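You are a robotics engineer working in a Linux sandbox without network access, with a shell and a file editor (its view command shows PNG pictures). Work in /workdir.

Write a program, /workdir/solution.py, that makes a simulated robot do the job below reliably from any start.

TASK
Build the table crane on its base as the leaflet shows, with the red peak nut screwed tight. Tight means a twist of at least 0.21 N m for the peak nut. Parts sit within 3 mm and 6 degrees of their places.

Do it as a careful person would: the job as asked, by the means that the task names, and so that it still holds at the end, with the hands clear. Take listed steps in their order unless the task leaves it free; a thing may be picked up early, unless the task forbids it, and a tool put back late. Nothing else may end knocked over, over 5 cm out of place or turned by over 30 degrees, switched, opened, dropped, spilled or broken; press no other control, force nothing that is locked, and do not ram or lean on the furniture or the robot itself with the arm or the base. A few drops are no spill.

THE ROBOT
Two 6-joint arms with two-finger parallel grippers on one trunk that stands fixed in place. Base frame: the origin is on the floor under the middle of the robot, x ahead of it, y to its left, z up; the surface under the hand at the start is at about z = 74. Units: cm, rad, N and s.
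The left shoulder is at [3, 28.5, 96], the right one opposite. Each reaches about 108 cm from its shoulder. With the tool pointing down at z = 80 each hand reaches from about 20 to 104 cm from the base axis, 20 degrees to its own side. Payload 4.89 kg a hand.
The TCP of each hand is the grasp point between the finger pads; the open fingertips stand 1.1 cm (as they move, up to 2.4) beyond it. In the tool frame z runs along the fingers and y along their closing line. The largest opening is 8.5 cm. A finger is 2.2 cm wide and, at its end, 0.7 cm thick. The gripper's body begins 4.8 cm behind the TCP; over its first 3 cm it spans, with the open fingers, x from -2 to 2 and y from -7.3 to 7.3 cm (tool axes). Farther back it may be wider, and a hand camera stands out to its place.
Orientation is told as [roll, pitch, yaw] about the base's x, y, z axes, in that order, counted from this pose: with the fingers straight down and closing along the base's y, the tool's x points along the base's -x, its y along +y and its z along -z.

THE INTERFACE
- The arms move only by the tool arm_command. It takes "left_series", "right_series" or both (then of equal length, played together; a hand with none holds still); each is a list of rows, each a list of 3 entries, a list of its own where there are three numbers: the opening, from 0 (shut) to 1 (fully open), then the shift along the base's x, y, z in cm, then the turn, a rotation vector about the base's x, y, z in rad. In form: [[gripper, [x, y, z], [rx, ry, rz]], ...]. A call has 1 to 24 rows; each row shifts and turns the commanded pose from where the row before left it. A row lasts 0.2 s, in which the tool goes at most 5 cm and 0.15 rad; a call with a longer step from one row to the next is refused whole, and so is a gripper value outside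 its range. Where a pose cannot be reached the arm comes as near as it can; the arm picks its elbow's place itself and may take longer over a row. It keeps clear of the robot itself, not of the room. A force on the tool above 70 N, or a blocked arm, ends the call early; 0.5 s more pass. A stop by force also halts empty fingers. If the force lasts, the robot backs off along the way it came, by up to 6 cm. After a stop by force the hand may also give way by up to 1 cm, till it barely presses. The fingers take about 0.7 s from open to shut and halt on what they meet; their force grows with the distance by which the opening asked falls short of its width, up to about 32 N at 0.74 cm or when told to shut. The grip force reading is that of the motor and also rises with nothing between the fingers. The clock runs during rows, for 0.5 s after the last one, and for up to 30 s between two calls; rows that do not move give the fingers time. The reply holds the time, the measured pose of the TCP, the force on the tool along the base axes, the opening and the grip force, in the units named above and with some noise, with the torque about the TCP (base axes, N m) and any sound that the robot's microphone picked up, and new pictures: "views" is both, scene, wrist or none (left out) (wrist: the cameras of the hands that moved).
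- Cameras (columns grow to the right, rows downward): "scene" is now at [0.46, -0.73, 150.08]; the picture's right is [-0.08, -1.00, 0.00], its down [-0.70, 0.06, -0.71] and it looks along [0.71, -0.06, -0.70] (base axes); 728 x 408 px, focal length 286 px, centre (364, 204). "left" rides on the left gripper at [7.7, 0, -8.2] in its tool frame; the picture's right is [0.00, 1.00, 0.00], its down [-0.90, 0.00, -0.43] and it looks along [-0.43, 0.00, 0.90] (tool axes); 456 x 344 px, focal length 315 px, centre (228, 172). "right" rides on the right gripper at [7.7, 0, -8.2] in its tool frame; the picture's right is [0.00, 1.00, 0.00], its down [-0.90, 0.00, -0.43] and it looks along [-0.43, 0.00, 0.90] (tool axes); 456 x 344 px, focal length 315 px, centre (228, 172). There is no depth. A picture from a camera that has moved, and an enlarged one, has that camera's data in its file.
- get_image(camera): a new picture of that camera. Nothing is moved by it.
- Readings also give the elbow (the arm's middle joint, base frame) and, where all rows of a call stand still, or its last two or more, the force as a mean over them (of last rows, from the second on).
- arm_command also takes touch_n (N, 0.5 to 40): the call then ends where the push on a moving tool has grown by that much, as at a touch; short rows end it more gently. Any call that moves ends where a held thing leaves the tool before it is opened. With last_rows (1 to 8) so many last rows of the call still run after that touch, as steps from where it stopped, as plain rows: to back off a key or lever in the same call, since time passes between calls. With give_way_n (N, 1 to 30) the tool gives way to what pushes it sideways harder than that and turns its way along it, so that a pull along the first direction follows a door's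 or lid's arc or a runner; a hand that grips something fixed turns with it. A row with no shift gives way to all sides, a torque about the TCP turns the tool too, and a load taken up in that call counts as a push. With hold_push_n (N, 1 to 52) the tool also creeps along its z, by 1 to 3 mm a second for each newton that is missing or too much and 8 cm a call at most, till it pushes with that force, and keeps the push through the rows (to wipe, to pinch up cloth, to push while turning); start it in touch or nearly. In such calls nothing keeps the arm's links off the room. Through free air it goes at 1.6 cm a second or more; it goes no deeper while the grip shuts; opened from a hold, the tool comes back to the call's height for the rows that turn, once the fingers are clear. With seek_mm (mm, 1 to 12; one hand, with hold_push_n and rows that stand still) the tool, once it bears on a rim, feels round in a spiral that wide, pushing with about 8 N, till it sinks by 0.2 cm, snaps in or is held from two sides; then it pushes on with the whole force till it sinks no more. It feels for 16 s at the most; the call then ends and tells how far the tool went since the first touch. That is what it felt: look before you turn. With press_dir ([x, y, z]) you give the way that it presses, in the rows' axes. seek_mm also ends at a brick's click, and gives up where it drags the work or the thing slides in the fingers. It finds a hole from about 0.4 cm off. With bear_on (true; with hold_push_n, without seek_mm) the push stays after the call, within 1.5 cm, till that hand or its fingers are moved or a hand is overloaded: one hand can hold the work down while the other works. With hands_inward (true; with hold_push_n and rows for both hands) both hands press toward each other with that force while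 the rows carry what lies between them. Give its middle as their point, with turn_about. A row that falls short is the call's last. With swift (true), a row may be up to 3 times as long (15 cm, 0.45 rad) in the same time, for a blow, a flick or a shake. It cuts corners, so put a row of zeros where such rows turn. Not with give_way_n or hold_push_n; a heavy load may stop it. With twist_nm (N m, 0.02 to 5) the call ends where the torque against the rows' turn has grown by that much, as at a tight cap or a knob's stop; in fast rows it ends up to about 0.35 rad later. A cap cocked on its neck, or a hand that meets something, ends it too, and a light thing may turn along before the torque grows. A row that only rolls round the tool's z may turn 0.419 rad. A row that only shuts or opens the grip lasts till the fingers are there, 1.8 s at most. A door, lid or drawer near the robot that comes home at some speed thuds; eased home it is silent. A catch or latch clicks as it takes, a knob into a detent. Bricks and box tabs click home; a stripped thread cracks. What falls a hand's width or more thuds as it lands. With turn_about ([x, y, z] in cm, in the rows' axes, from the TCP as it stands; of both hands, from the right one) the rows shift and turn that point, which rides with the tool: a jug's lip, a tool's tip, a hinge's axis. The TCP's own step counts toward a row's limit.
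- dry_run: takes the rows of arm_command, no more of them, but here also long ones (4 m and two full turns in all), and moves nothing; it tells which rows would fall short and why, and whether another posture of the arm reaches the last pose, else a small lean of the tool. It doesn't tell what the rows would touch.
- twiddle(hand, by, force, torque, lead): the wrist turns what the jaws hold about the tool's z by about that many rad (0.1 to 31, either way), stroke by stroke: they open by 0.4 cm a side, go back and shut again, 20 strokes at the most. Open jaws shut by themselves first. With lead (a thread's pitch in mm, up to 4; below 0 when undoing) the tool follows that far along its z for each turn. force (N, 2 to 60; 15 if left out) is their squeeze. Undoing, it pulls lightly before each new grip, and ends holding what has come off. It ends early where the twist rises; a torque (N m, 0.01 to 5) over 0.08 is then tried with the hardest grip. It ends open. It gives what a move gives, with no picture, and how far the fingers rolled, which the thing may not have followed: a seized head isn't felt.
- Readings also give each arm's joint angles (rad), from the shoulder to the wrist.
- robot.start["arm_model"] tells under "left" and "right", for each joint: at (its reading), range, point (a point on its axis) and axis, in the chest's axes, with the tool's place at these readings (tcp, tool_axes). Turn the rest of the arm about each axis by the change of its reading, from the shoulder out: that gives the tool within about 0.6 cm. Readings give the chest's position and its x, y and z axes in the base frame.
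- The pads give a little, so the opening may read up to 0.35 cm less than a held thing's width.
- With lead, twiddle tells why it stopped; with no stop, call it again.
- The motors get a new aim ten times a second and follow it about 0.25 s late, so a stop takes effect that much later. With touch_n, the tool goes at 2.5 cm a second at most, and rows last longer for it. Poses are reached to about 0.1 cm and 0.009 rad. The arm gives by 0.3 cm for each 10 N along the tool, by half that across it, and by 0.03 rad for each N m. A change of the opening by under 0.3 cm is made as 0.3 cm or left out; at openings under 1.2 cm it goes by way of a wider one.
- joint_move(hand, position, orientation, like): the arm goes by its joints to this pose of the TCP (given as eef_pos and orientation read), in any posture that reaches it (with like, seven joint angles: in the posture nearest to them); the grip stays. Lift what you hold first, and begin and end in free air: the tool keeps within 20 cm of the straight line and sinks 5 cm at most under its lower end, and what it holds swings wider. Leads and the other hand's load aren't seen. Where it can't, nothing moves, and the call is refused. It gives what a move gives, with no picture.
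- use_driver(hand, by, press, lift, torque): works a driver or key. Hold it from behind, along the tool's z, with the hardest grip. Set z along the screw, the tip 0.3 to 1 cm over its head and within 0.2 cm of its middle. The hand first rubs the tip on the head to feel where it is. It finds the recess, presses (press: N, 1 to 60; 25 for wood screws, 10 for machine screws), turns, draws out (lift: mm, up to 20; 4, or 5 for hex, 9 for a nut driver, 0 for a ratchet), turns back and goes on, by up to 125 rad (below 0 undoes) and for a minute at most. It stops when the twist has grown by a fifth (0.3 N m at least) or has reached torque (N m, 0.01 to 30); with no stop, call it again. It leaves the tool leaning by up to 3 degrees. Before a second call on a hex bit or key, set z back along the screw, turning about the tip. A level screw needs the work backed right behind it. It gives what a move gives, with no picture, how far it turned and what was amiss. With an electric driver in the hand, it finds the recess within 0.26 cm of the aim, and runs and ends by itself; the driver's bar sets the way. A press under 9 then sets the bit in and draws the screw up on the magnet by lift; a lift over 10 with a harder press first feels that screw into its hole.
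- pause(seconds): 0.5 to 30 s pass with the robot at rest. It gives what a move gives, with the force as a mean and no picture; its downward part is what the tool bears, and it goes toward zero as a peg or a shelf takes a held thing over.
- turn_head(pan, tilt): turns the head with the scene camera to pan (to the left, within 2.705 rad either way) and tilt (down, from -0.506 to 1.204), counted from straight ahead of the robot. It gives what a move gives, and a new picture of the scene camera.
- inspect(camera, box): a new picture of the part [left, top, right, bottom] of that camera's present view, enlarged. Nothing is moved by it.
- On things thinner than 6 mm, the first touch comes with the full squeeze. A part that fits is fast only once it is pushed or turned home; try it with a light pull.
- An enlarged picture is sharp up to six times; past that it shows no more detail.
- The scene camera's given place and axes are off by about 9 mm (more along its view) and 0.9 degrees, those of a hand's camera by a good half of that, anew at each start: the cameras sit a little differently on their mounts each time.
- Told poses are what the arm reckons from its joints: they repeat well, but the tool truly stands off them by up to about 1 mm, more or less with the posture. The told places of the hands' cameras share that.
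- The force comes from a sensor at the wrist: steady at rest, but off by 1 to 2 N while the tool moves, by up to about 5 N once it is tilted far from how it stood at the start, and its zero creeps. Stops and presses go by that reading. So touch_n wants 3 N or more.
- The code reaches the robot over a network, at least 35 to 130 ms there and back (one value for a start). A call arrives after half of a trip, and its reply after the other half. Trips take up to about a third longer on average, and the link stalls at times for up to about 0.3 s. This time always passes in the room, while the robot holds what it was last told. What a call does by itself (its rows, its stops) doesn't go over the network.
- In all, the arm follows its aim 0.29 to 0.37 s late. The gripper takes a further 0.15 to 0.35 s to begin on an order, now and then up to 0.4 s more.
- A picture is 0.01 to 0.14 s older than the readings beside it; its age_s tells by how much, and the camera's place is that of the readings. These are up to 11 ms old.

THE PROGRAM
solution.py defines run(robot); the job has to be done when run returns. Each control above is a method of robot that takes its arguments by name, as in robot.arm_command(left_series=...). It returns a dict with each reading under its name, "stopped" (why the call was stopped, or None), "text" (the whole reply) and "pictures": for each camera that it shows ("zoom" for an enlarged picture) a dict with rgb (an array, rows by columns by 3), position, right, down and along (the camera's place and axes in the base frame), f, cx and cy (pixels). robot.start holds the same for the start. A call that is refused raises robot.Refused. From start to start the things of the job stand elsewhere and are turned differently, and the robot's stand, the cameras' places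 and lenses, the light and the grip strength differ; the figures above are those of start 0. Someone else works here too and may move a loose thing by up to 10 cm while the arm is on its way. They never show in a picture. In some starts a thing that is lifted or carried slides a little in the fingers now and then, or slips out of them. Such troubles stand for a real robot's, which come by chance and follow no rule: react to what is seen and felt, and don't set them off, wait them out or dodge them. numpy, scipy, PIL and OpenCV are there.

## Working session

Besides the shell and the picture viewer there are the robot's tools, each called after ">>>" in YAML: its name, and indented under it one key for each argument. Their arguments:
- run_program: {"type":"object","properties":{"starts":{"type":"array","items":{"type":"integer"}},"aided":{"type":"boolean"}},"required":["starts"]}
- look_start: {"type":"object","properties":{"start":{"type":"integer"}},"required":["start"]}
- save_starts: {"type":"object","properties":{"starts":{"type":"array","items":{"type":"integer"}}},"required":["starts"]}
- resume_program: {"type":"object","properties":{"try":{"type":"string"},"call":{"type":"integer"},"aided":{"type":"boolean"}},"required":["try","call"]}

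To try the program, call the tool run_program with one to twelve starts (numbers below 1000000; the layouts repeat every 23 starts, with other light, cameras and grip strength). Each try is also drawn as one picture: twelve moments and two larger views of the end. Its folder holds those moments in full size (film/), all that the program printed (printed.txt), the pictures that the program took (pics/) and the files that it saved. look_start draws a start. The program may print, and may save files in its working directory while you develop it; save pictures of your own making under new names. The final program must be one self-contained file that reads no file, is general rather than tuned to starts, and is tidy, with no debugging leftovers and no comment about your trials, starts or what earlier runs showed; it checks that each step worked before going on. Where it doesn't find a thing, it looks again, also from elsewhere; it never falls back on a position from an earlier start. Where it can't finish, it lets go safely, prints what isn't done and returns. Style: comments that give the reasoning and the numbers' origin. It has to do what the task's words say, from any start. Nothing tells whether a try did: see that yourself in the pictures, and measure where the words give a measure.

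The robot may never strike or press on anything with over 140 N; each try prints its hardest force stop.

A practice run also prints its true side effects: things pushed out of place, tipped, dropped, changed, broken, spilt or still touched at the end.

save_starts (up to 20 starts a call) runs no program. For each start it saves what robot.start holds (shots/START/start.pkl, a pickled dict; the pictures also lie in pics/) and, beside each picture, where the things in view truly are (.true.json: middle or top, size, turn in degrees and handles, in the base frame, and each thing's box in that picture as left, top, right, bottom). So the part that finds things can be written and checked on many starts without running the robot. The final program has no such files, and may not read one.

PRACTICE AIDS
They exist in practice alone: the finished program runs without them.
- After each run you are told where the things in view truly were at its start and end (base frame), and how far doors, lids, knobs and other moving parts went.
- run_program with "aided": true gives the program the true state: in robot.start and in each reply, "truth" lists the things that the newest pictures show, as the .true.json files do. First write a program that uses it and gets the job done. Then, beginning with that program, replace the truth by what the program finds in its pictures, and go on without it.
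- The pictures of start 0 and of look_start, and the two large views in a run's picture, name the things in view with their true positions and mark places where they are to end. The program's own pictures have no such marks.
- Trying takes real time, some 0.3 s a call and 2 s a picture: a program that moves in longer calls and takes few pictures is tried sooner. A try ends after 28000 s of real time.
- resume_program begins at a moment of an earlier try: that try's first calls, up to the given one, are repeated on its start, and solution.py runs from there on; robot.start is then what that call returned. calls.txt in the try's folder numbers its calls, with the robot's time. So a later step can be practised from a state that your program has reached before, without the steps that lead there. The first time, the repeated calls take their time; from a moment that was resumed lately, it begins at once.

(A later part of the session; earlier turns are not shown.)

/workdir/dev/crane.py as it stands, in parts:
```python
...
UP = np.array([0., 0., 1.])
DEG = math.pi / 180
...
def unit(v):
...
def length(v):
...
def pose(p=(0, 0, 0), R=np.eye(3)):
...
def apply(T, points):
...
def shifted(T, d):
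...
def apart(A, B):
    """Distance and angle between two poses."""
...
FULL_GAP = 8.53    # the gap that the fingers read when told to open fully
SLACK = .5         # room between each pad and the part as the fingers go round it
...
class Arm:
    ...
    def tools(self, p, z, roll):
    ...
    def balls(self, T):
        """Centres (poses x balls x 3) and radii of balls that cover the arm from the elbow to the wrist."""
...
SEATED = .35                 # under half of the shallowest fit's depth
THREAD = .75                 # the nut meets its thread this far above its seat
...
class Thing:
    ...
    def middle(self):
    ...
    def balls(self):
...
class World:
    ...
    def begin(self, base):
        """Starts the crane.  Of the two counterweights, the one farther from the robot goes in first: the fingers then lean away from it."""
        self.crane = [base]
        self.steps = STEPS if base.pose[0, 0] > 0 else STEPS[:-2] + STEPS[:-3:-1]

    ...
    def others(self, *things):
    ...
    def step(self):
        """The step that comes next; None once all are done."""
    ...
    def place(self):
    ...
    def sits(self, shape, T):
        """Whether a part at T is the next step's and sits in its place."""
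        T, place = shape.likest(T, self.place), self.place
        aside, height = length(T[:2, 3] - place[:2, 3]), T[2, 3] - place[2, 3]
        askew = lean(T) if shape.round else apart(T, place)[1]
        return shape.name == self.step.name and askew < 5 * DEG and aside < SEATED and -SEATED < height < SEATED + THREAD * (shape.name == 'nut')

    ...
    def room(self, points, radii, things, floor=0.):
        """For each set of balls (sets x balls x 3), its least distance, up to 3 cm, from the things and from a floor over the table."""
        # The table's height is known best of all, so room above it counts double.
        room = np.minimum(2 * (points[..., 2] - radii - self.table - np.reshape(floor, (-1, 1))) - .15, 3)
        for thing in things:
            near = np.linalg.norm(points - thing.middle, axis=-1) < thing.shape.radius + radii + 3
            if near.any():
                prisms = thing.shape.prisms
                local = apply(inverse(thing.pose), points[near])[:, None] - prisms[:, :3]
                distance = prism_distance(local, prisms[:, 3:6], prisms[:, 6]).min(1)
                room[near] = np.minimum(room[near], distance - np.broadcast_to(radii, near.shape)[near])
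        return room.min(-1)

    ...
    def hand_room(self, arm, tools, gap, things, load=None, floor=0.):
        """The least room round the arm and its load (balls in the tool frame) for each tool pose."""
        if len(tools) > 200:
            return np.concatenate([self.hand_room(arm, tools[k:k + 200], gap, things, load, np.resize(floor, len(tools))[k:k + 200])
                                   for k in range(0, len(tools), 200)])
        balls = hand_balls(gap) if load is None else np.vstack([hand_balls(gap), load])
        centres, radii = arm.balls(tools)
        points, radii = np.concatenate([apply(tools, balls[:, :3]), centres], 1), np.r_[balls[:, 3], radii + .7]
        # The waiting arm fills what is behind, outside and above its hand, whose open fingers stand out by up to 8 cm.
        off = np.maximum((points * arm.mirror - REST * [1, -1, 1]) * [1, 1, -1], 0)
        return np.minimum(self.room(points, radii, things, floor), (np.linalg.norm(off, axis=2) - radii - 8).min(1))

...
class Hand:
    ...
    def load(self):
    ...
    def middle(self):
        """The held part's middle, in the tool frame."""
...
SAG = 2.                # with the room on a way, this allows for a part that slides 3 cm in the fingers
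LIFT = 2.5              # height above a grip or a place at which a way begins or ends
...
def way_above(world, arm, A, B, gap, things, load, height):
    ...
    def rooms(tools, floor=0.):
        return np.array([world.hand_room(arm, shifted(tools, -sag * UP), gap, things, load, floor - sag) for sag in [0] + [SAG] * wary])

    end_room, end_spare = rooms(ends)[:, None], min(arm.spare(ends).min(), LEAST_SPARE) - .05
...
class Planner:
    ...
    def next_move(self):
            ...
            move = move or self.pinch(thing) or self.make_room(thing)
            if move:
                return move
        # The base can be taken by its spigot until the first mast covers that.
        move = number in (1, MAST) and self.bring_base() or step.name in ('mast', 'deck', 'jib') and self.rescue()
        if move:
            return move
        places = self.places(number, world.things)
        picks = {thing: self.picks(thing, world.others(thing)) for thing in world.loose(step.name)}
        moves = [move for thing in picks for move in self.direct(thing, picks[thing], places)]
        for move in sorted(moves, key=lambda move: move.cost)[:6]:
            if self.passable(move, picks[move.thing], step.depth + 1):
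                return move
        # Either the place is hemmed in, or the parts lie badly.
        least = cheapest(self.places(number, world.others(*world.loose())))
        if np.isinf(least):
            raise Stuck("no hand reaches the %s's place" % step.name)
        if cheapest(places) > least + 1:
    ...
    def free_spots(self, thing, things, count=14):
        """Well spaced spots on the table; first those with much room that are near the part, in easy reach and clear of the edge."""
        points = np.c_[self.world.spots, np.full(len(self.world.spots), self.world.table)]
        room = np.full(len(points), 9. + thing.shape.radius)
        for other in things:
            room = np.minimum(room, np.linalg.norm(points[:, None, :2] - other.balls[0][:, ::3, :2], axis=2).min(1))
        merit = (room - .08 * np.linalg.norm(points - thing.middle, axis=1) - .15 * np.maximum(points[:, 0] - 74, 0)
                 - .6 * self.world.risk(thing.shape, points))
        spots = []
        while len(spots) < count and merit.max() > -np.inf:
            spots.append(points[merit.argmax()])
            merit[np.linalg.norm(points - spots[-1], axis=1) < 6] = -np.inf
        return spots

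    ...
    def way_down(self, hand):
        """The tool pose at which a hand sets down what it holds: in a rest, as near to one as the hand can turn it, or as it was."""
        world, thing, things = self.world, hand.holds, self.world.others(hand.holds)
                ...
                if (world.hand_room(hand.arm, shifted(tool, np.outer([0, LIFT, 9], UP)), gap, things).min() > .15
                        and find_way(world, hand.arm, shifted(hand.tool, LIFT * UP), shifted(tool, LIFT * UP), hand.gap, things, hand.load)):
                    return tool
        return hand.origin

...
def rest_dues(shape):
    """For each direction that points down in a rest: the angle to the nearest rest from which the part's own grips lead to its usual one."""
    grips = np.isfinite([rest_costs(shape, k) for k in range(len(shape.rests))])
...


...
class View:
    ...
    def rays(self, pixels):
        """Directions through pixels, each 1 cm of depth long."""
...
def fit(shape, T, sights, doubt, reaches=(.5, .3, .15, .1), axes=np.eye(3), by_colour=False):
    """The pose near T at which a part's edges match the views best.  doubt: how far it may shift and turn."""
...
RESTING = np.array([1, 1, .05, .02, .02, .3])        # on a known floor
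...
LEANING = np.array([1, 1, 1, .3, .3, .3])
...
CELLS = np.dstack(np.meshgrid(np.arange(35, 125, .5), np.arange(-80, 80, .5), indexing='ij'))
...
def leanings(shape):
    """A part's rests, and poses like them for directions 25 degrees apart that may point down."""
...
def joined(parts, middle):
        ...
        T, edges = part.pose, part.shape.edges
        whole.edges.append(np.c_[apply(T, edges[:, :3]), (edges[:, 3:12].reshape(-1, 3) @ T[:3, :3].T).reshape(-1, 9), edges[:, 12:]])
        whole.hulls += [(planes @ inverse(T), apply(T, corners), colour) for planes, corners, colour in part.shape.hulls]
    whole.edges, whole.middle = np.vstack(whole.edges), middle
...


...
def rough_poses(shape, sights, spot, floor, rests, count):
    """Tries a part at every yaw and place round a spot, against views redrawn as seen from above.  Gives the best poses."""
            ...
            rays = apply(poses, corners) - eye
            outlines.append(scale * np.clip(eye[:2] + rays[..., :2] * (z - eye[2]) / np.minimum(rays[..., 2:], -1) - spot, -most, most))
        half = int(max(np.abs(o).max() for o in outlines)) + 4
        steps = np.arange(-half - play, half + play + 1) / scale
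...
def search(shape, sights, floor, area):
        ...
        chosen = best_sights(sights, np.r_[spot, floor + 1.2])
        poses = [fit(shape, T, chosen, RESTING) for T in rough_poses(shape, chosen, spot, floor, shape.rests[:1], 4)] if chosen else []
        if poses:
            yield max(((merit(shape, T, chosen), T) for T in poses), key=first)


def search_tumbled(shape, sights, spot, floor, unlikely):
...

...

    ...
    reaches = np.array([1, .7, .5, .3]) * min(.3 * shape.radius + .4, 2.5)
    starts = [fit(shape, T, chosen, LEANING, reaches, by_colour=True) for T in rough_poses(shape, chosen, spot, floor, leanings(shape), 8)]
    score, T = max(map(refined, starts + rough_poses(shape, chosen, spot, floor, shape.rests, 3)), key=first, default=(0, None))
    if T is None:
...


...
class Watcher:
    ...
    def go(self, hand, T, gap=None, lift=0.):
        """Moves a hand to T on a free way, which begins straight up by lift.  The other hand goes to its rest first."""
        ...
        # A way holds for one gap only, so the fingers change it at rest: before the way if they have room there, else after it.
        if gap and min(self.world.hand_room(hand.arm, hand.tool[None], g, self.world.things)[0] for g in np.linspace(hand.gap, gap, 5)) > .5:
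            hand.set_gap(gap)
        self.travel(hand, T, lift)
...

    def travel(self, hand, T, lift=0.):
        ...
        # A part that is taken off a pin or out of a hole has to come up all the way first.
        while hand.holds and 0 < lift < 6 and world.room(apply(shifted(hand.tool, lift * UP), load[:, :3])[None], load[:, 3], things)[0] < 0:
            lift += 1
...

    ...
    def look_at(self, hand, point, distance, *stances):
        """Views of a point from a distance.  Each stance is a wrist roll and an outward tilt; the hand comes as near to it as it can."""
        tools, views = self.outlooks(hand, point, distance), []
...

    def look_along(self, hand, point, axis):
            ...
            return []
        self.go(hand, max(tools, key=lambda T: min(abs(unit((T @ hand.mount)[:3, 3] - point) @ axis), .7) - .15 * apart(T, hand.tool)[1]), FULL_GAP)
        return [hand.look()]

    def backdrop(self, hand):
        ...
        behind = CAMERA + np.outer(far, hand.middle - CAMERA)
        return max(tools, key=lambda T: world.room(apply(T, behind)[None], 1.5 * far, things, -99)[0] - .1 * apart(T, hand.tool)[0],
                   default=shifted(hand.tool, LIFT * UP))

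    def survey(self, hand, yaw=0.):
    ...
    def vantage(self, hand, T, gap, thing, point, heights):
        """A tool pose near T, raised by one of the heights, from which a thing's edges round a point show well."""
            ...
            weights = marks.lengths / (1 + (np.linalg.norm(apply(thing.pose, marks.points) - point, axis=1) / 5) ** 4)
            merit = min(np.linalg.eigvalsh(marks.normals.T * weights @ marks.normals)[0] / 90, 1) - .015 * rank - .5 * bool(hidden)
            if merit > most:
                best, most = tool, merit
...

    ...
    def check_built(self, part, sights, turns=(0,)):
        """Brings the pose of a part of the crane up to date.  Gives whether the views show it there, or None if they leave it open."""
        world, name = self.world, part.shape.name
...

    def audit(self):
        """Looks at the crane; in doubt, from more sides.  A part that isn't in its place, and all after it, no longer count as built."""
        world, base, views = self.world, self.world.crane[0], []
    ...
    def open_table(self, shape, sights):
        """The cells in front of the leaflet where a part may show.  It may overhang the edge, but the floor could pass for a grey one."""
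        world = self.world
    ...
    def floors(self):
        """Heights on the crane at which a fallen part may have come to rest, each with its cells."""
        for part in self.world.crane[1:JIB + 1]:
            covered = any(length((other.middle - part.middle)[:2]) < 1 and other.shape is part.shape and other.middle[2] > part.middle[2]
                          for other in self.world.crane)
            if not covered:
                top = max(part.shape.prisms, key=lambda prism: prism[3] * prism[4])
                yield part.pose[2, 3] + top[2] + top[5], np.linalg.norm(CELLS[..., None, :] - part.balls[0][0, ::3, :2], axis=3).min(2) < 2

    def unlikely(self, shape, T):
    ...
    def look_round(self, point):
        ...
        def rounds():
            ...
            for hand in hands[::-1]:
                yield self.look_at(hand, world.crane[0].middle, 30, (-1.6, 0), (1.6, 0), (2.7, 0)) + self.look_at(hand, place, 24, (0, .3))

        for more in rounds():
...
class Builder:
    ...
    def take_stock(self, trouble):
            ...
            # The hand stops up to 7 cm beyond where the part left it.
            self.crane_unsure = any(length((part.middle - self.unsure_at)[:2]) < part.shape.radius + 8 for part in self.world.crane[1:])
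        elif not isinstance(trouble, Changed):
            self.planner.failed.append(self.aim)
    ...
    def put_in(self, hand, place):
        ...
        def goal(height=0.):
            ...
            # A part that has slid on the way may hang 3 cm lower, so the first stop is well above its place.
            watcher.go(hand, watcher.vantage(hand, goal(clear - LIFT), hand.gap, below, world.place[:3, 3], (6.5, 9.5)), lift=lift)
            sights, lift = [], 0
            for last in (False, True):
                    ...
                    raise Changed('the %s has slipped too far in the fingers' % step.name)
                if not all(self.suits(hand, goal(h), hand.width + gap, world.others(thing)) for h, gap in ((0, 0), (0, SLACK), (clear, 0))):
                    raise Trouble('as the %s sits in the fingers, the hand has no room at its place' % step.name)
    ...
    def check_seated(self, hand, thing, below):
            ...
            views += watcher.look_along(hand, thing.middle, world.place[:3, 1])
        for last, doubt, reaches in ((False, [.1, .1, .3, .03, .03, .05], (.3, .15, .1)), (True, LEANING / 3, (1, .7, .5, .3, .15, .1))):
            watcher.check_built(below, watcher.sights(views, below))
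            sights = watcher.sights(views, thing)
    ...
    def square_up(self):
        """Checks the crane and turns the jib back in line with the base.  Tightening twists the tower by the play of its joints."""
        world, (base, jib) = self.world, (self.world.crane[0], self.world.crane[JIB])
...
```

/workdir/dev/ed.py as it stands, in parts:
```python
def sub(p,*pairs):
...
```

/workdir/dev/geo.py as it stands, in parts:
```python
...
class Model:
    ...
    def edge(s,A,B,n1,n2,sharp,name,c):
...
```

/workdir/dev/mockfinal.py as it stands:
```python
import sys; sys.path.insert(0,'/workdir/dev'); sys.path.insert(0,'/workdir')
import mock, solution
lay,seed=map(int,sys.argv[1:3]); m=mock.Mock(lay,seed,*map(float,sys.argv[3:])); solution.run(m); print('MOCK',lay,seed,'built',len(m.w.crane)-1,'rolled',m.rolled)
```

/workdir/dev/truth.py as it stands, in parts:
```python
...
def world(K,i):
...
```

```bash
cd /workdir; cp dev/crane.py /tmp/before.py; python - <<'EOF'
import sys; sys.path.insert(0,'dev')
from ed import *
sub('d_world.py',
('"""Starts the crane.  Of the two counterweights, the one farther from the robot goes in first: the fingers then lean away from it."""',
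 '"""Starts the crane.  The counterweight farther from the robot goes in first: the fingers then lean away from it."""'),
("        return shape.name == self.step.name and askew < 5 * DEG and aside < SEATED and -SEATED < height < SEATED + THREAD * (shape.name == 'nut')",
 "        return (shape.name == self.step.name and askew < 5 * DEG and aside < SEATED\n                and -SEATED < height < SEATED + THREAD * (shape.name == 'nut'))"),
('"""For each set of balls (sets x balls x 3), its least distance, up to 3 cm, from the things and from a floor over the table."""',
 '"""For each set of balls (sets x balls x 3): its distance, up to 3 cm, from the things and a floor over the table."""'),
("""            return np.concatenate([self.hand_room(arm, tools[k:k + 200], gap, things, load, np.resize(floor, len(tools))[k:k + 200])
""","""            floors = np.resize(floor, len(tools))
            return np.concatenate([self.hand_room(arm, tools[k:k + 200], gap, things, load, floors[k:k + 200])
"""))
sub('f_plan.py',
("things, load, floor - sag) for sag in [0] + [SAG] * wary])","things, load, floor - sag)\n                         for sag in [0] + [SAG] * wary])"),
('"""Well spaced spots on the table; first those with much room that are near the part, in easy reach and clear of the edge."""',
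 '"""Well spaced spots on the table; first those with much room, near the part, in easy reach and clear of the edge."""'),
('"""The tool pose at which a hand sets down what it holds: in a rest, as near to one as the hand can turn it, or as it was."""',
 '"""The tool pose at which a hand sets down what it holds: in a rest, as near to one as it can, or as it was."""'),
("shifted(tool, LIFT * UP), hand.gap, things, hand.load)):","shifted(tool, LIFT * UP),\n                                     hand.gap, things, hand.load)):"),
('"""For each direction that points down in a rest: the angle to the nearest rest from which the part\'s own grips lead to its usual one."""',
 '"""For each direction that points down in a rest: the angle to the nearest rest from which grips lead to the usual one."""'))
sub('h_search.py',
("""        whole.edges.append(np.c_[apply(T, edges[:, :3]), (edges[:, 3:12].reshape(-1, 3) @ T[:3, :3].T).reshape(-1, 9), edges[:, 12:]])
""","""        directions = (edges[:, 3:12].reshape(-1, 3) @ T[:3, :3].T).reshape(-1, 9)
        whole.edges.append(np.c_[apply(T, edges[:, :3]), directions, edges[:, 12:]])
"""),
("""            outlines.append(scale * np.clip(eye[:2] + rays[..., :2] * (z - eye[2]) / np.minimum(rays[..., 2:], -1) - spot, -most, most))
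""","""            hits = eye[:2] + rays[..., :2] * (z - eye[2]) / np.minimum(rays[..., 2:], -1)
            outlines.append(scale * np.clip(hits - spot, -most, most))
"""),
("""        poses = [fit(shape, T, chosen, RESTING) for T in rough_poses(shape, chosen, spot, floor, shape.rests[:1], 4)] if chosen else []
""","""        starts = rough_poses(shape, chosen, spot, floor, shape.rests[:1], 4) if chosen else []
        poses = [fit(shape, T, chosen, RESTING) for T in starts]
"""),
("by_colour=True) for T in rough_poses(shape, chosen, spot, floor, leanings(shape), 8)]","by_colour=True)\n              for T in rough_poses(shape, chosen, spot, floor, leanings(shape), 8)]"))
sub('i_watch.py',
("self.world.things)[0] for g in np.linspace(hand.gap, gap, 5)) > .5:","self.world.things)[0]\n                       for g in np.linspace(hand.gap, gap, 5)) > .5:"),
("        while hand.holds and 0 < lift < 6 and world.room(apply(shifted(hand.tool, lift * UP), load[:, :3])[None], load[:, 3], things)[0] < 0:",
 "        while (hand.holds and 0 < lift < 6\n               and world.room(apply(shifted(hand.tool, lift * UP), load[:, :3])[None], load[:, 3], things)[0] < 0):"),
('"""Views of a point from a distance.  Each stance is a wrist roll and an outward tilt; the hand comes as near to it as it can."""',
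 '"""Views of a point from a distance.  Each stance is a wrist roll and an outward tilt, met as nearly as may be."""'),
("""        self.go(hand, max(tools, key=lambda T: min(abs(unit((T @ hand.mount)[:3, 3] - point) @ axis), .7) - .15 * apart(T, hand.tool)[1]), FULL_GAP)
""","""        merits = [min(abs(unit((T @ hand.mount)[:3, 3] - point) @ axis), .7) - .15 * apart(T, hand.tool)[1] for T in tools]
        self.go(hand, tools[np.argmax(merits)], FULL_GAP)
"""),
("""        return max(tools, key=lambda T: world.room(apply(T, behind)[None], 1.5 * far, things, -99)[0] - .1 * apart(T, hand.tool)[0],
                   default=shifted(hand.tool, LIFT * UP))
""","""        merits = [world.room(apply(T, behind)[None], 1.5 * far, things, -99)[0] - .1 * apart(T, hand.tool)[0] for T in tools]
        return tools[np.argmax(merits)] if merits else shifted(hand.tool, LIFT * UP)
"""),
("""            merit = min(np.linalg.eigvalsh(marks.normals.T * weights @ marks.normals)[0] / 90, 1) - .015 * rank - .5 * bool(hidden)
""","""            weakest = np.linalg.eigvalsh(marks.normals.T * weights @ marks.normals)[0]
            merit = min(weakest / 90, 1) - .015 * rank - .5 * bool(hidden)
"""),
('"""Brings the pose of a part of the crane up to date.  Gives whether the views show it there, or None if they leave it open."""',
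 '"""Brings a built part\'s pose up to date.  Gives whether the views show it there, or None if they leave it open."""'),
('"""Looks at the crane; in doubt, from more sides.  A part that isn\'t in its place, and all after it, no longer count as built."""',
 '"""Looks at the crane; in doubt, from more sides.  A part out of place, and all after it, no longer count as built."""'),
('"""The cells in front of the leaflet where a part may show.  It may overhang the edge, but the floor could pass for a grey one."""',
 '"""The cells before the leaflet where a part may show.  It may overhang the edge, but the floor passes for a grey one."""'),
("""            covered = any(length((other.middle - part.middle)[:2]) < 1 and other.shape is part.shape and other.middle[2] > part.middle[2]
                          for other in self.world.crane)
""","""            covered = any(length((other.middle - part.middle)[:2]) < 1 and other.middle[2] > part.middle[2]
                          for other in self.world.crane if other.shape is part.shape)
"""),
("""                yield part.pose[2, 3] + top[2] + top[5], np.linalg.norm(CELLS[..., None, :] - part.balls[0][0, ::3, :2], axis=3).min(2) < 2
""","""                cells = np.linalg.norm(CELLS[..., None, :] - part.balls[0][0, ::3, :2], axis=3).min(2) < 2
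                yield part.pose[2, 3] + top[2] + top[5], cells
"""),
("""                yield self.look_at(hand, world.crane[0].middle, 30, (-1.6, 0), (1.6, 0), (2.7, 0)) + self.look_at(hand, place, 24, (0, .3))
""","""                yield (self.look_at(hand, world.crane[0].middle, 30, (-1.6, 0), (1.6, 0), (2.7, 0))
                       + self.look_at(hand, place, 24, (0, .3)))
"""),
("""            yield (self.look_at(hands[0], place, 24, (.8, .2), (-.8, .2)) if over_place else []) \\
                + self.look_at(hands[0], under, 36, (0, 0), (1.6, 0))
""","""            yield ((self.look_at(hands[0], place, 24, (.8, .2), (-.8, .2)) if over_place else [])
                   + self.look_at(hands[0], under, 36, (0, 0), (1.6, 0)))
"""))
sub('j_build.py',
("< part.shape.radius + 8 for part in self.world.crane[1:])","< part.shape.radius + 8\n                                    for part in self.world.crane[1:])"),
("""            watcher.go(hand, watcher.vantage(hand, goal(clear - LIFT), hand.gap, below, world.place[:3, 3], (6.5, 9.5)), lift=lift)
""","""            above = watcher.vantage(hand, goal(clear - LIFT), hand.gap, below, world.place[:3, 3], (6.5, 9.5))
            watcher.go(hand, above, lift=lift)
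"""),
("world.others(thing)) for h, gap in ((0, 0), (0, SLACK), (clear, 0))):","world.others(thing))\n                           for h, gap in ((0, 0), (0, SLACK), (clear, 0))):"),
("(.3, .15, .1)), (True, LEANING / 3, (1, .7, .5, .3, .15, .1))):","(.3, .15, .1)),\n                                     (True, LEANING / 3, (1, .7, .5, .3, .15, .1))):"),
('"""Checks the crane and turns the jib back in line with the base.  Tightening twists the tower by the play of its joints."""',
 '"""Checks the crane and turns the jib back in line with the base: tightening twists the tower by its joints\' play."""'))
EOF
./build.sh; python dev/strip.py solution.py; (timeout 560 python -u dev/mockfinal.py 22 2 .1 .005 > /tmp/m1.txt 2>&1 &  timeout 560 python -u dev/mockfinal.py 5 6 .15 .01 > /tmp/m2.txt 2>&1; wait); cat /tmp/m1.txt /tmp/m2.txt
```

```text
2726 lines; longest 130 ; over 130: 0
Step 13: the hook is not to be seen in its place.
The crane is built and its nut is tight.
MOCK 22 2 built 15 rolled 37.5
Step 5: the mast has left the fingers.
Step 10: the nut is no longer where it was.
Step 14: the counterweight is no longer where it was.
The crane is built and its nut is tight.
MOCK 5 6 built 15 rolled 37.5
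```

```bash
cd /workdir; for r in runs/02[5-8]_start* runs/031_start*; do [ -f $r/notes.txt ] && echo "$(basename $r): $(awk '/ move /{h=($6=="hook"&&$7=="True")} h&&/ gauge /{printf "%s %s %s ", $7,$8,$9} h&&/ ease /{printf "@%s | ",$5} h&&/spiral/{printf "SP | "}' $r/notes.txt)"; done | cut -c1-250
```

```text
026_start46: [0.03 -0.02 0.01] @3.30 | [-0.01 0.08 -0.01] @0.05 | 
026_start48: [-0.01 0.03 -0.35] @3.30 | [-0.01 -0.00 -0.45] @3.30 | [-0.02 -0.02 0.01] @3.30 | [-0.07 0.01 0.04] @0.05 | 
026_start49: [-0.02 0.00 0.00] @3.30 | [0.04 -0.08 -0.82] @0.05 | [-0.01 -0.06 -0.02] SP | 
026_start50: [0.03 -0.01 -0.00] @3.30 | [-0.02 -0.03 -0.03] @0.05 | 
026_start51: [-0.03 -0.01 -0.00] @3.30 | [0.05 0.01 -0.74] @0.05 | [-0.09 0.06 0.01] SP | 
026_start52: [-0.02 0.00 -0.01] @3.30 | [0.12 -0.03 -0.64] @0.05 | [0.01 -0.06 -0.01] SP | 
026_start53: [0.00 0.01 -0.00] @3.30 | [0.05 -0.00 -0.73] @0.05 | [-0.11 -0.05 0.02] SP | 
027_start54: [-0.03 0.02 0.02] @3.30 | [0.05 0.04 -0.90] @0.05 | [0.02 0.09 -0.07] SP | 
027_start55: [-0.04 -0.01 -0.01] @3.30 | [0.05 0.00 -0.85] @0.05 | [-0.19 -0.01 0.00] SP | 
027_start56: [-0.03 -0.02 -0.01] @3.30 | [-0.07 0.03 -0.01] @0.05 | 
027_start57: [-0.03 -0.02 -0.01] @3.30 | [-0.06 -0.04 -0.91] @0.05 | [-0.07 -0.07 -0.11] SP | 
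027_start58: [-0.02 0.02 0.00] @3.30 | [0.05 0.05 -0.73] @0.05 | [0.02 0.11 -0.01] SP | 
027_start59: [-0.14 -0.00 -0.06] @3.30 | [0.02 0.01 0.01] @0.05 | 
027_start60: 
028_start60: [0.00 -0.04 -0.37] @3.30 | [0.04 0.03 -0.99] @3.30 | [-0.00 -0.00 -0.02] @3.30 | [0.09 -0.09 -0.81] @0.05 | [-0.07 -0.08 0.02] SP | 
028_start61: [-0.01 0.02 0.01] @3.30 | [-0.02 0.02 -0.00] @0.05 | 
028_start62: [0.01 -0.01 -0.00] @3.30 | [-0.02 -0.02 -0.01] @0.05 | 
028_start63: [0.01 -0.02 -0.00] @3.30 | [0.06 0.01 0.00] @0.05 | 
028_start64: [-0.05 -0.03 0.00] @3.30 | [-0.07 0.01 -0.71] @0.05 | [-0.00 -0.01 -0.01] SP | 
028_start65: [-0.01 0.02 0.01] @3.30 | [0.09 0.03 -0.75] @0.05 | [-0.03 0.06 -0.01] SP | 
028_start69: [0.04 -0.00 0.00] @3.30 | [0.07 -0.04 0.01] @0.05 | 
031_start20: [-0.04 0.04 0.01] @3.30 | [0.03 0.04 -0.71] @0.05 | [-0.14 0.06 0.04] SP | 
031_start43: [-0.03 0.01 0.00] @3.30 | [0.06 0.01 -0.73] @0.05 | [-0.10 0.03 0.02] SP | 
031_start44: [0.03 0.01 0.00] @3.30 | [-0.04 -0.02 -0.00] @0.05 | 
031_start45: [-0.04 -0.05 -0.01] @3.30 | [-0.09 -0.03 0.01] @0.05 | 
031_start72: 
031_start76: [-0.01 0.02 -0.00] @3.30 | [-0.06 0.00 0.02] @0.05 | 
031_start77: [-0.04 0.03 -0.00] @3.30 | [0.09 0.03 -0.83] @0.05 | [-0.00 -0.08 -0.01] SP | 
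```

```bash
cd /workdir; cp solution.py keep/solution_036.py; cp -r src keep/src_036; md5sum solution.py
```

```text
2ea89a90b72c4e58b39cb473bd6d8439  solution.py
```

>>> run_program:
  starts: [80,81,82,83,84,85,91]

```text
start 80: the program ran to its end; ended at 976 s after 397 calls; force stops 0; side effects: none; picture: runs/037_start80/film.png
truly, at the start (base frame, cm): crane base middle [77.7, -2.9, 75.9], turned -96.0 degrees; ballast slab middle [62.7, -9.1, 74.8], turned 59.0 degrees; ballast slab middle [70.9, 17.9, 74.8], turned 2.0 degrees; ballast slab middle [80.0, 20.1, 74.8], turned -60.0 degrees; ballast slab middle [65.5, 3.6, 74.8], turned 177.0 degrees; mast section middle [65.9, -19.1, 77.3], turned 25.0 degrees; mast section middle [76.2, -19.8, 77.3], turned 13.0 degrees; mast section middle [70.5, -53.2, 77.3], turned 65.0 degrees; slewing deck middle [81.0, -47.9, 76.7], turned 31.0 degrees; crane jib middle [91.9, -7.9, 75.1], turned -104.0 degrees; crane cab middle [77.5, -34.3, 75.5], turned 131.0 degrees; counterweight middle [63.0, 18.7, 75.5], turned 80.0 degrees; counterweight middle [59.6, 11.2, 75.5], turned 68.0 degrees; crane winch middle [64.5, 31.6, 75.5], turned -33.0 degrees; hook block middle [67.8, -33.8, 74.9], turned -76.0 degrees; peak nut middle [69.1, -39.9, 75.3], turned 21.0 degrees
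truly, at the end (base frame, cm): crane base middle [77.7, -2.9, 75.9], turned -96.0 degrees; ballast slab middle [77.1, -8.7, 75.8], turned 84.0 degrees; ballast slab middle [77.0, -8.7, 77.4], turned -97.0 degrees; ballast slab middle [78.3, 2.8, 75.8], turned -96.0 degrees; ballast slab middle [78.3, 2.9, 77.4], turned 83.0 degrees; mast section middle [77.6, -3.0, 89.7], turned -7.0 degrees; mast section middle [77.6, -3.0, 84.3], turned -7.0 degrees; mast section middle [77.7, -2.9, 78.9], turned 83.0 degrees; slewing deck middle [76.3, -2.8, 94.5], turned -96.0 degrees; crane jib middle [77.2, -6.5, 95.2], turned -97.0 degrees; crane cab middle [73.8, -2.5, 95.6], turned 84.0 degrees; counterweight middle [78.8, 7.7, 96.0], turned 83.0 degrees; counterweight middle [78.7, 5.9, 96.0], turned -96.0 degrees; crane winch middle [78.3, 2.7, 96.0], turned -97.0 degrees; hook block middle [75.6, -20.3, 93.4], turned -175.0 degrees; peak nut middle [77.6, -3.0, 98.5], turned -126.0 degrees
The crane is built and its nut is tight.

start 81: the program ran to its end; ended at 1555 s after 594 calls; force stops 0; side effects: crane hook on the floor; picture: runs/037_start81/film.png
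truly, at the start (base frame, cm): crane base middle [76.8, 4.2, 75.9], turned -87.0 degrees; ballast slab middle [66.0, 40.9, 74.8], turned 118.0 degrees; ballast slab middle [63.3, 21.3, 74.8], turned 135.0 degrees; ballast slab middle [89.7, 32.7, 74.8], turned 40.0 degrees; ballast slab middle [63.1, 9.5, 74.8], turned 144.0 degrees; mast section middle [63.5, -7.4, 77.3], turned -129.0 degrees; mast section middle [71.8, -35.5, 77.3], turned 58.0 degrees; mast section middle [87.1, -15.8, 77.3], turned -134.0 degrees; slewing deck middle [69.7, -47.2, 76.7], turned 2.0 degrees; crane jib middle [90.9, 9.7, 75.1], turned 95.0 degrees; crane cab middle [74.3, -20.4, 75.5], turned -115.0 degrees; counterweight middle [73.4, 26.2, 75.5], turned -8.0 degrees; counterweight middle [72.1, 32.2, 75.5], turned -16.0 degrees; crane winch middle [79.8, 35.3, 75.5], turned 28.0 degrees; hook block middle [63.6, 0.3, 74.9], turned 91.0 degrees; peak nut middle [81.8, -34.6, 75.3], turned 42.0 degrees
truly, at the end (base frame, cm): crane base middle [76.8, 4.2, 75.9], turned -87.0 degrees; ballast slab middle [76.5, 10.0, 75.8], turned 93.0 degrees; ballast slab middle [76.5, 10.0, 77.4], turned 93.0 degrees; ballast slab middle [77.1, -1.6, 77.4], turned 93.0 degrees; mast section middle [76.8, 4.2, 78.9], turned -88.0 degrees; mast section middle [76.8, 4.2, 84.3], turned 92.0 degrees; mast section middle [76.8, 4.2, 89.7], turned -177.0 degrees; slewing deck middle [75.4, 4.1, 94.5], turned -86.0 degrees; crane jib middle [76.9, 0.6, 95.2], turned -87.0 degrees; crane cab middle [72.9, 3.9, 95.6], turned -86.0 degrees; counterweight middle [73.4, 26.2, 75.5], turned -8.0 degrees; counterweight middle [72.1, 32.2, 75.5], turned -16.0 degrees; crane winch middle [76.4, 9.9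, 96.0], turned -87.0 degrees; peak nut middle [76.8, 4.2, 98.5], turned -137.0 degrees
Step 9: the jib has left the fingers.
Step 13: the hook has left the fingers.
Step 13: the hook has left the fingers.
Step 13: the hook is nowhere to be seen.
Step 13: the hook is nowhere to be seen.
Step 13: the hook is nowhere to be seen.
Step 13: the hook is nowhere to be seen.
Gave up: step 13 went wrong too often. Not built in: hook, counterweight, counterweight. The nut is tight.

start 82: the program ran to its end; ended at 1085 s after 408 calls; force stops 0; side effects: none; picture: runs/037_start82/film.png
truly, at the start (base frame, cm): crane base middle [75.8, -5.2, 75.9], turned 178.0 degrees; ballast slab middle [70.0, 9.3, 74.8], turned 23.0 degrees; ballast slab middle [71.3, 19.6, 74.8], turned 99.0 degrees; ballast slab middle [61.5, -5.8, 74.8], turned -157.0 degrees; ballast slab middle [68.6, 38.5, 74.8], turned 46.0 degrees; mast section middle [84.3, -19.6, 77.3], turned 69.0 degrees; mast section middle [95.4, -17.1, 77.3], turned -30.0 degrees; mast section middle [70.6, -19.6, 77.3], turned -99.0 degrees; slewing deck middle [72.5, -43.0, 76.7], turned 39.0 degrees; crane jib middle [94.4, 5.2, 75.1], turned -77.0 degrees; crane cab middle [95.1, -28.8, 75.5], turned 25.0 degrees; counterweight middle [82.6, 18.5, 75.5], turned -146.0 degrees; counterweight middle [82.4, 26.0, 75.5], turned -127.0 degrees; crane winch middle [76.9, 14.2, 75.5], turned -2.0 degrees; hook block middle [61.5, -42.0, 74.9], turned -64.0 degrees; peak nut middle [90.6, -38.4, 75.3], turned -141.0 degrees
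truly, at the end (base frame, cm): crane base middle [75.8, -5.2, 75.9], turned 178.0 degrees; ballast slab middle [70.0, -5.1, 77.4], turned -1.0 degrees; ballast slab middle [70.0, -5.1, 75.8], turned -2.0 degrees; ballast slab middle [81.6, -5.4, 75.8], turned 178.0 degrees; ballast slab middle [81.6, -5.4, 77.4], turned -2.0 degrees; mast section middle [75.8, -5.2, 84.3], turned 88.0 degrees; mast section middle [75.8, -5.1, 89.7], turned -92.0 degrees; mast section middle [75.8, -5.2, 78.9], turned -92.0 degrees; slewing deck middle [75.8, -3.8, 94.5], turned 179.0 degrees; crane jib middle [72.2, -5.0, 95.2], turned 178.0 degrees; crane cab middle [75.9, -1.2, 95.6], turned -1.0 degrees; counterweight middle [86.6, -5.5, 96.0], turned 178.0 degrees; counterweight middle [84.8, -5.4, 96.0], turned 178.0 degrees; crane winch middle [81.6, -5.3, 96.0], turned -2.0 degrees; hook block middle [58.3, -4.6, 93.4], turned 77.0 degrees; peak nut middle [75.8, -5.1, 98.5], turned 148.0 degrees
Step 13: the hook has left the fingers.
The crane is built and its nut is tight.

start 83: the program ran to its end; ended at 1060 s after 407 calls; force stops 0; side effects: none; picture: runs/037_start83/film.png
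truly, at the start (base frame, cm): crane base middle [79.9, 10.7, 75.9], turned 178.0 degrees; ballast slab middle [78.1, 43.3, 74.8], turned -130.0 degrees; ballast slab middle [74.2, 23.5, 74.8], turned 54.0 degrees; ballast slab middle [89.6, 39.0, 74.8], turned -43.0 degrees; ballast slab middle [73.8, 31.3, 74.8], turned -88.0 degrees; mast section middle [87.3, -6.2, 77.3], turned -12.0 degrees; mast section middle [91.3, -28.4, 77.3], turned 175.0 degrees; mast section middle [79.7, -31.4, 77.3], turned -180.0 degrees; slewing deck middle [73.7, -14.5, 76.7], turned -48.0 degrees; crane jib middle [99.1, 8.0, 75.1], turned 93.0 degrees; crane cab middle [98.1, -17.4, 75.5], turned 39.0 degrees; counterweight middle [66.2, 26.7, 75.5], turned 146.0 degrees; counterweight middle [85.0, 23.6, 75.5], turned -40.0 degrees; crane winch middle [68.2, 45.8, 75.5], turned -153.0 degrees; hook block middle [64.0, 4.2, 74.9], turned -42.0 degrees; peak nut middle [67.2, -30.4, 75.3], turned 158.0 degrees
truly, at the end (base frame, cm): crane base middle [79.9, 10.7, 75.9], turned 178.0 degrees; ballast slab middle [85.7, 10.5, 77.4], turned 178.0 degrees; ballast slab middle [85.7, 10.5, 75.8], turned -2.0 degrees; ballast slab middle [74.1, 10.9, 77.4], turned 178.0 degrees; ballast slab middle [74.1, 10.9, 75.8], turned 178.0 degrees; mast section middle [79.8, 10.7, 89.7], turned -2.0 degrees; mast section middle [79.8, 10.7, 84.3], turned 177.0 degrees; mast section middle [79.9, 10.7, 78.9], turned 177.0 degrees; slewing deck middle [79.9, 12.0, 94.5], turned 178.0 degrees; crane jib middle [76.2, 10.9, 95.2], turned 177.0 degrees; crane cab middle [79.9, 14.6, 95.6], turned -2.0 degrees; counterweight middle [90.6, 10.2, 96.0], turned 177.0 degrees; counterweight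 middle [88.8, 10.3, 96.0], turned -2.0 degrees; crane winch middle [85.5, 10.4, 96.0], turned 178.0 degrees; hook block middle [62.3, 11.5, 93.4], turned 76.0 degrees; peak nut middle [79.8, 10.7, 98.5], turned -95.0 degrees
Step 2: the slab has left the fingers.
The crane is built and its nut is tight.

start 84: the program ran to its end; ended at 1002 s after 426 calls; force stops 0; side effects: crane peak on the floor; picture: runs/037_start84/film.png
truly, at the start (base frame, cm): crane base middle [79.2, 4.8, 75.9], turned -83.0 degrees; ballast slab middle [85.4, 49.2, 74.8], turned 144.0 degrees; ballast slab middle [90.4, 30.9, 74.8], turned 90.0 degrees; ballast slab middle [78.5, 22.8, 74.8], turned 79.0 degrees; ballast slab middle [64.9, 39.9, 74.8], turned -129.0 degrees; mast section middle [66.0, 8.6, 77.3], turned 82.0 degrees; mast section middle [65.0, -26.4, 77.3], turned -49.0 degrees; mast section middle [76.2, -8.0, 77.3], turned 178.0 degrees; slewing deck middle [84.3, -35.0, 76.7], turned -153.0 degrees; crane jib middle [94.6, 1.5, 75.1], turned -74.0 degrees; crane cab middle [74.6, -19.0, 75.5], turned 101.0 degrees; counterweight middle [93.3, 22.7, 75.5], turned 137.0 degrees; counterweight middle [78.0, 32.1, 75.5], turned 30.0 degrees; crane winch middle [64.7, 29.6, 75.5], turned 10.0 degrees; hook block middle [63.4, -8.0, 74.9], turned -41.0 degrees; peak nut middle [84.1, -10.2, 75.3], turned 64.0 degrees
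truly, at the end (base frame, cm): crane base middle [79.2, 4.8, 75.9], turned -83.0 degrees; ballast slab middle [79.9, -1.0, 77.4], turned 97.0 degrees; ballast slab middle [79.9, -0.9, 75.8], turned 97.0 degrees; ballast slab middle [78.5, 10.6, 75.8], turned 97.0 degrees; ballast slab middle [78.5, 10.6, 77.4], turned -83.0 degrees; mast section middle [79.1, 4.9, 89.7], turned -173.0 degrees; mast section middle [79.1, 4.9, 84.3], turned -83.0 degrees; mast section middle [79.1, 4.9, 78.9], turned -173.0 degrees; slewing deck middle [77.7, 4.7, 94.5], turned -83.0 degrees; crane jib middle [79.5, 1.3, 95.1], turned -84.0 degrees; crane cab middle [74.6, -19.0, 75.5], turned 101.0 degrees; counterweight middle [93.3, 22.7, 75.5], turned 137.0 degrees; counterweight middle [78.0, 32.1, 75.5], turned 30.0 degrees; crane winch middle [64.7, 29.6, 75.5], turned 10.0 degrees; hook block middle [63.4, -8.0, 74.9], turned -41.0 degrees
Step 6: the mast has left the fingers.
Step 10: the nut has left the fingers.
Step 10: the nut is nowhere to be seen.
Step 10: the nut is nowhere to be seen.
Step 10: the nut is nowhere to be seen.
Step 10: the nut is nowhere to be seen.
Gave up: step 10 went wrong too often. Not built in: nut, winch, cab, hook, counterweight, counterweight. The nut is not tight.

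start 85: the program ran to its end; ended at 882 s after 339 calls; force stops 0; side effects: none; picture: runs/037_start85/film.png
truly, at the start (base frame, cm): crane base middle [76.3, 1.5, 75.9], turned 7.0 degrees; ballast slab middle [69.1, 39.3, 74.8], turned -161.0 degrees; ballast slab middle [77.0, 41.8, 74.8], turned -12.0 degrees; ballast slab middle [91.3, 16.5, 74.8], turned -22.0 degrees; ballast slab middle [73.2, 27.9, 74.8], turned 77.0 degrees; mast section middle [83.9, -33.1, 77.3], turned 89.0 degrees; mast section middle [66.9, -37.1, 77.3], turned -85.0 degrees; mast section middle [84.0, -39.5, 77.3], turned -1.0 degrees; slewing deck middle [68.4, -15.6, 76.7], turned -71.0 degrees; crane jib middle [92.0, -23.3, 75.1], turned -90.0 degrees; crane cab middle [72.6, -40.4, 75.5], turned 74.0 degrees; counterweight middle [82.0, 29.6, 75.5], turned -157.0 degrees; counterweight middle [74.7, 18.3, 75.5], turned -53.0 degrees; crane winch middle [66.4, 14.0, 75.5], turned -97.0 degrees; hook block middle [81.8, -19.6, 74.9], turned -38.0 degrees; peak nut middle [68.1, -25.3, 75.3], turned 157.0 degrees
truly, at the end (base frame, cm): crane base middle [76.3, 1.5, 75.9], turned 7.0 degrees; ballast slab middle [70.5, 0.8, 77.4], turned -173.0 degrees; ballast slab middle [70.5, 0.8, 75.8], turned -173.0 degrees; ballast slab middle [82.1, 2.2, 77.4], turned -173.0 degrees; ballast slab middle [82.1, 2.2, 75.8], turned 7.0 degrees; mast section middle [76.3, 1.5, 89.7], turned 96.0 degrees; mast section middle [76.3, 1.5, 78.9], turned -84.0 degrees; mast section middle [76.3, 1.5, 84.3], turned 95.0 degrees; slewing deck middle [76.4, 0.1, 94.5], turned 7.0 degrees; crane jib middle [79.9, 2.0, 95.2], turned 7.0 degrees; crane cab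 middle [76.7, -2.4, 95.6], turned -172.0 degrees; counterweight middle [67.4, 0.4, 96.0], turned -173.0 degrees; counterweight middle [65.7, 0.2, 96.0], turned 8.0 degrees; crane winch middle [70.6, 0.8, 96.0], turned -173.0 degrees; hook block middle [93.7, 3.7, 93.4], turned 108.0 degrees; peak nut middle [76.3, 1.5, 98.5], turned -74.0 degrees
The crane is built and its nut is tight.

start 91: the program ran to its end; ended at 985 s after 377 calls; force stops 0; side effects: none; picture: runs/037_start91/film.png
truly, at the start (base frame, cm): crane base middle [72.7, -30.3, 75.9], turned -171.0 degrees; ballast slab middle [74.2, -14.3, 74.8], turned -166.0 degrees; ballast slab middle [76.2, 16.5, 74.8], turned 85.0 degrees; ballast slab middle [64.1, 12.8, 74.8], turned -107.0 degrees; ballast slab middle [73.7, 0.2, 74.8], turned -126.0 degrees; mast section middle [73.4, -48.0, 77.3], turned -27.0 degrees; mast section middle [63.0, -12.8, 77.3], turned 112.0 degrees; mast section middle [89.6, -24.0, 77.3], turned -16.0 degrees; slewing deck middle [91.3, -46.3, 76.7], turned -76.0 degrees; crane jib middle [93.1, -2.6, 75.1], turned -110.0 degrees; crane cab middle [64.8, -42.5, 75.5], turned -50.0 degrees; counterweight middle [78.6, 7.5, 75.5], turned 165.0 degrees; counterweight middle [68.1, 20.2, 75.5], turned 131.0 degrees; crane winch middle [92.9, 19.3, 75.5], turned 20.0 degrees; hook block middle [81.7, -17.7, 74.9], turned -7.0 degrees; peak nut middle [60.2, -34.3, 75.3], turned -175.0 degrees
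truly, at the end (base frame, cm): crane base middle [72.7, -30.3, 75.9], turned -171.0 degrees; ballast slab middle [67.0, -31.3, 77.4], turned -171.0 degrees; ballast slab middle [78.4, -29.3, 77.4], turned 9.0 degrees; ballast slab middle [67.0, -31.3, 75.8], turned -170.0 degrees; ballast slab middle [78.5, -29.4, 75.8], turned -170.0 degrees; mast section middle [72.7, -30.3, 84.3], turned 9.0 degrees; mast section middle [72.7, -30.3, 78.9], turned 99.0 degrees; mast section middle [72.8, -30.2, 89.7], turned 10.0 degrees; slewing deck middle [72.6, -28.9, 94.5], turned -170.0 degrees; crane jib middle [69.3, -30.8, 95.2], turned -171.0 degrees; crane cab middle [72.2, -26.4, 95.6], turned -170.0 degrees; counterweight middle [83.5, -28.5, 96.0], turned -170.0 degrees; counterweight middle [81.7, -28.8, 96.0], turned -171.0 degrees; crane winch middle [78.5, -29.3, 96.0], turned 9.0 degrees; hook block middle [55.6, -33.1, 93.4], turned 95.0 degrees; peak nut middle [72.8, -30.3, 98.5], turned 69.0 degrees
The crane is built and its nut is tight.
```

```bash
cd /workdir; python - <<'EOF'
import json,glob,numpy as np
for run,lo,hi in (('037_start81',330,470),('037_start84',270,330)):
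    print(run)
    for f in sorted(glob.glob('/workdir/runs/%s/pics/*_*t.json'%run)):
        n=int(f.split('/')[-1][:3])
        if lo<=n<=hi:
            d=json.load(open(f)); print(f.split('/')[-1][:-5],np.round(d['position']).astype(int),np.round(d['along'],1),end='; ')
    print()
EOF
cat runs/037_start84/pics/000_left.json; ls runs/037_start81/film runs/037_start84/film
```

```text
037_start81
332_right [ 69   3 107] [ 0.4  0.1 -0.9]; 335_right [ 74  11 107] [ 0.2 -0.4 -0.9]; 339_right [ 61   0 119] [ 0.6  0.1 -0.8]; 341_right [ 65  -9 118] [ 0.4  0.5 -0.8]; 344_right [ 76  -3 112] [ 0.   0.4 -0.9]; 353_right [ 61   0 119] [ 0.6  0.1 -0.8]; 355_right [ 65  -9 118] [ 0.4  0.5 -0.8]; 359_left [73 31 92] [ 0.4  0.2 -0.9]; 364_left [ 76  18 112] [ 0.  -0.4 -0.9]; 366_left [ 76  18 108] [ 0.  -0.4 -0.9]; 369_left [ 76  18 107] [ 0.  -0.4 -0.9]; 371_left [ 76  18 107] [ 0.  -0.4 -0.9]; 374_left [ 76  18 113] [ 0.  -0.4 -0.9]; 377_left [ 62  17 106] [ 0.8 -0.4 -0.5]; 381_left [ 64 -16  86] [ 0.7 -0.3 -0.6]; 385_left [ 59   3 106] [ 0.8  0.1 -0.6]; 387_left [ 61   3 102] [ 0.8  0.1 -0.6]; 390_left [ 62   3 101] [ 0.8  0.1 -0.6]; 392_left [ 61   3 100] [ 0.8  0.1 -0.6]; 395_left [ 61   3 106] [ 0.8  0.1 -0.6]; 398_left [ 58   3 107] [ 0.8  0.  -0.6]; 403_right [57  1 90] [ 0.6 -0.  -0.8]; 409_right [ 67 -40  86] [ 0.6  0.  -0.8]; 413_right [ 62 -38 108] [ 0.4 -0.1 -0.9]; 415_right [ 80 -28 108] [-0.2 -0.4 -0.9]; 417_right [ 58 -37  93] [ 0.6 -0.1 -0.8]; 419_right [ 72 -34  98] [-0.  -0.2 -1. ]; 422_right [ 67 -47  96] [ 0.2  0.4 -0.9]; 425_right [ 67 -38  92] [ 0.3  0.  -1. ]; 429_right [ 68 -40  88] [ 0.4 -0.  -0.9]; 434_right [ 68 -40  91] [ 0.4  0.  -0.9]; 437_right [ 77 -40  94] [-0.3 -0.  -1. ]; 443_right [ 63 -31 108] [ 0.4 -0.  -0.9]; 445_right [ 79 -18 108] [-0.1 -0.4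 -0.9]; 448_right [ 79 -45 112] [-0.1  0.4 -0.9]; 450_right [ 45 -31  99] [ 0.8 -0.  -0.6]; 452_right [ 58 -36 117] [ 0.2 -0.  -1. ]; 454_right [ 72 -36 114] [ 0.4  0.  -0.9]; 456_right [ 68  -6 114] [ 0.4 -0.  -0.9]; 458_right [ 58  -6 117] [ 0.2 -0.  -1. ]; 461_left [ 58  36 117] [ 0.2  0.  -1. ]; 463_left [ 72  36 114] [ 0.4 -0.  -0.9]; 465_left [ 68   6 114] [ 0.4 -0.  -0.9]; 468_left [ 58   6 118] [ 0.2  0.  -1. ]; 470_left [58 -5 95] [ 0.7  0.4 -0.7]; 
037_start84
272_right [ 78 -43 112] [-0.1  0.4 -0.9]; 275_right [ 44 -29 100] [ 0.8 -0.  -0.6]; 277_right [ 58 -36 118] [ 0.2 -0.  -1. ]; 279_right [ 72 -36 114] [ 0.4  0.  -0.9]; 281_right [ 68  -6 114] [ 0.4  0.  -0.9]; 283_right [ 58  -6 117] [ 0.2 -0.  -1. ]; 287_left [ 58  36 118] [ 0.2 -0.  -1. ]; 289_left [ 72  36 114] [ 0.4 -0.  -0.9]; 291_left [ 68   6 114] [ 0.4  0.  -0.9]; 293_left [ 58   6 117] [ 0.2  0.  -1. ]; 296_left [60 -5 96] [ 0.6  0.4 -0.7]; 299_left [ 66  -1 101] [ 0.4  0.1 -0.9]; 301_left [ 67   6 102] [ 0.3 -0.1 -0.9]; 304_left [ 66  11 116] [ 0.6 -0.3 -0.8]; 308_right [ 71 -17  93] [ 0.2  0.8 -0.6]; 311_right [59 13 96] [ 0.7 -0.3 -0.6]; 313_right [64 13 99] [ 0.4 -0.3 -0.8]; 316_right [ 68  -2 116] [ 0.6  0.3 -0.8]; 318_right [ 66   8 116] [ 0.6 -0.2 -0.8]; 320_right [ 73  -7 116] [ 0.3  0.6 -0.8]; 323_right [ 68   0 109] [ 0.4  0.2 -0.9]; 325_right [ 70  23 105] [ 0.3 -0.6 -0.8]; 328_right [ 82  -9 113] [-0.1  0.4 -0.9]; 330_right [ 54 -12 101] [ 0.7  0.4 -0.6]; 
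{"position": [51.51, 31.36, 110.84], "right": [0.0016, 1.0, -0.0006], "down": [0.9029, -0.0012, 0.4299], "along": [0.4299, -0.0012, -0.9029], "f": 314.6, "cx": 228.0, "cy": 172.0, "age_s": 0.081}runs/037_start81/film:
00_0s.png
01_39s.png
02_106s.png
03_154s.png
04_227s.png
05_319s.png
06_551s.png
07_764s.png
08_947s.png
09_1110s.png
10_1378s.png
11_1555s.png

runs/037_start84/film:
00_0s.png
01_40s.png
02_68s.png
03_116s.png
04_166s.png
05_247s.png
06_310s.png
07_436s.png
08_612s.png
09_802s.png
10_892s.png
11_1002s.png
```

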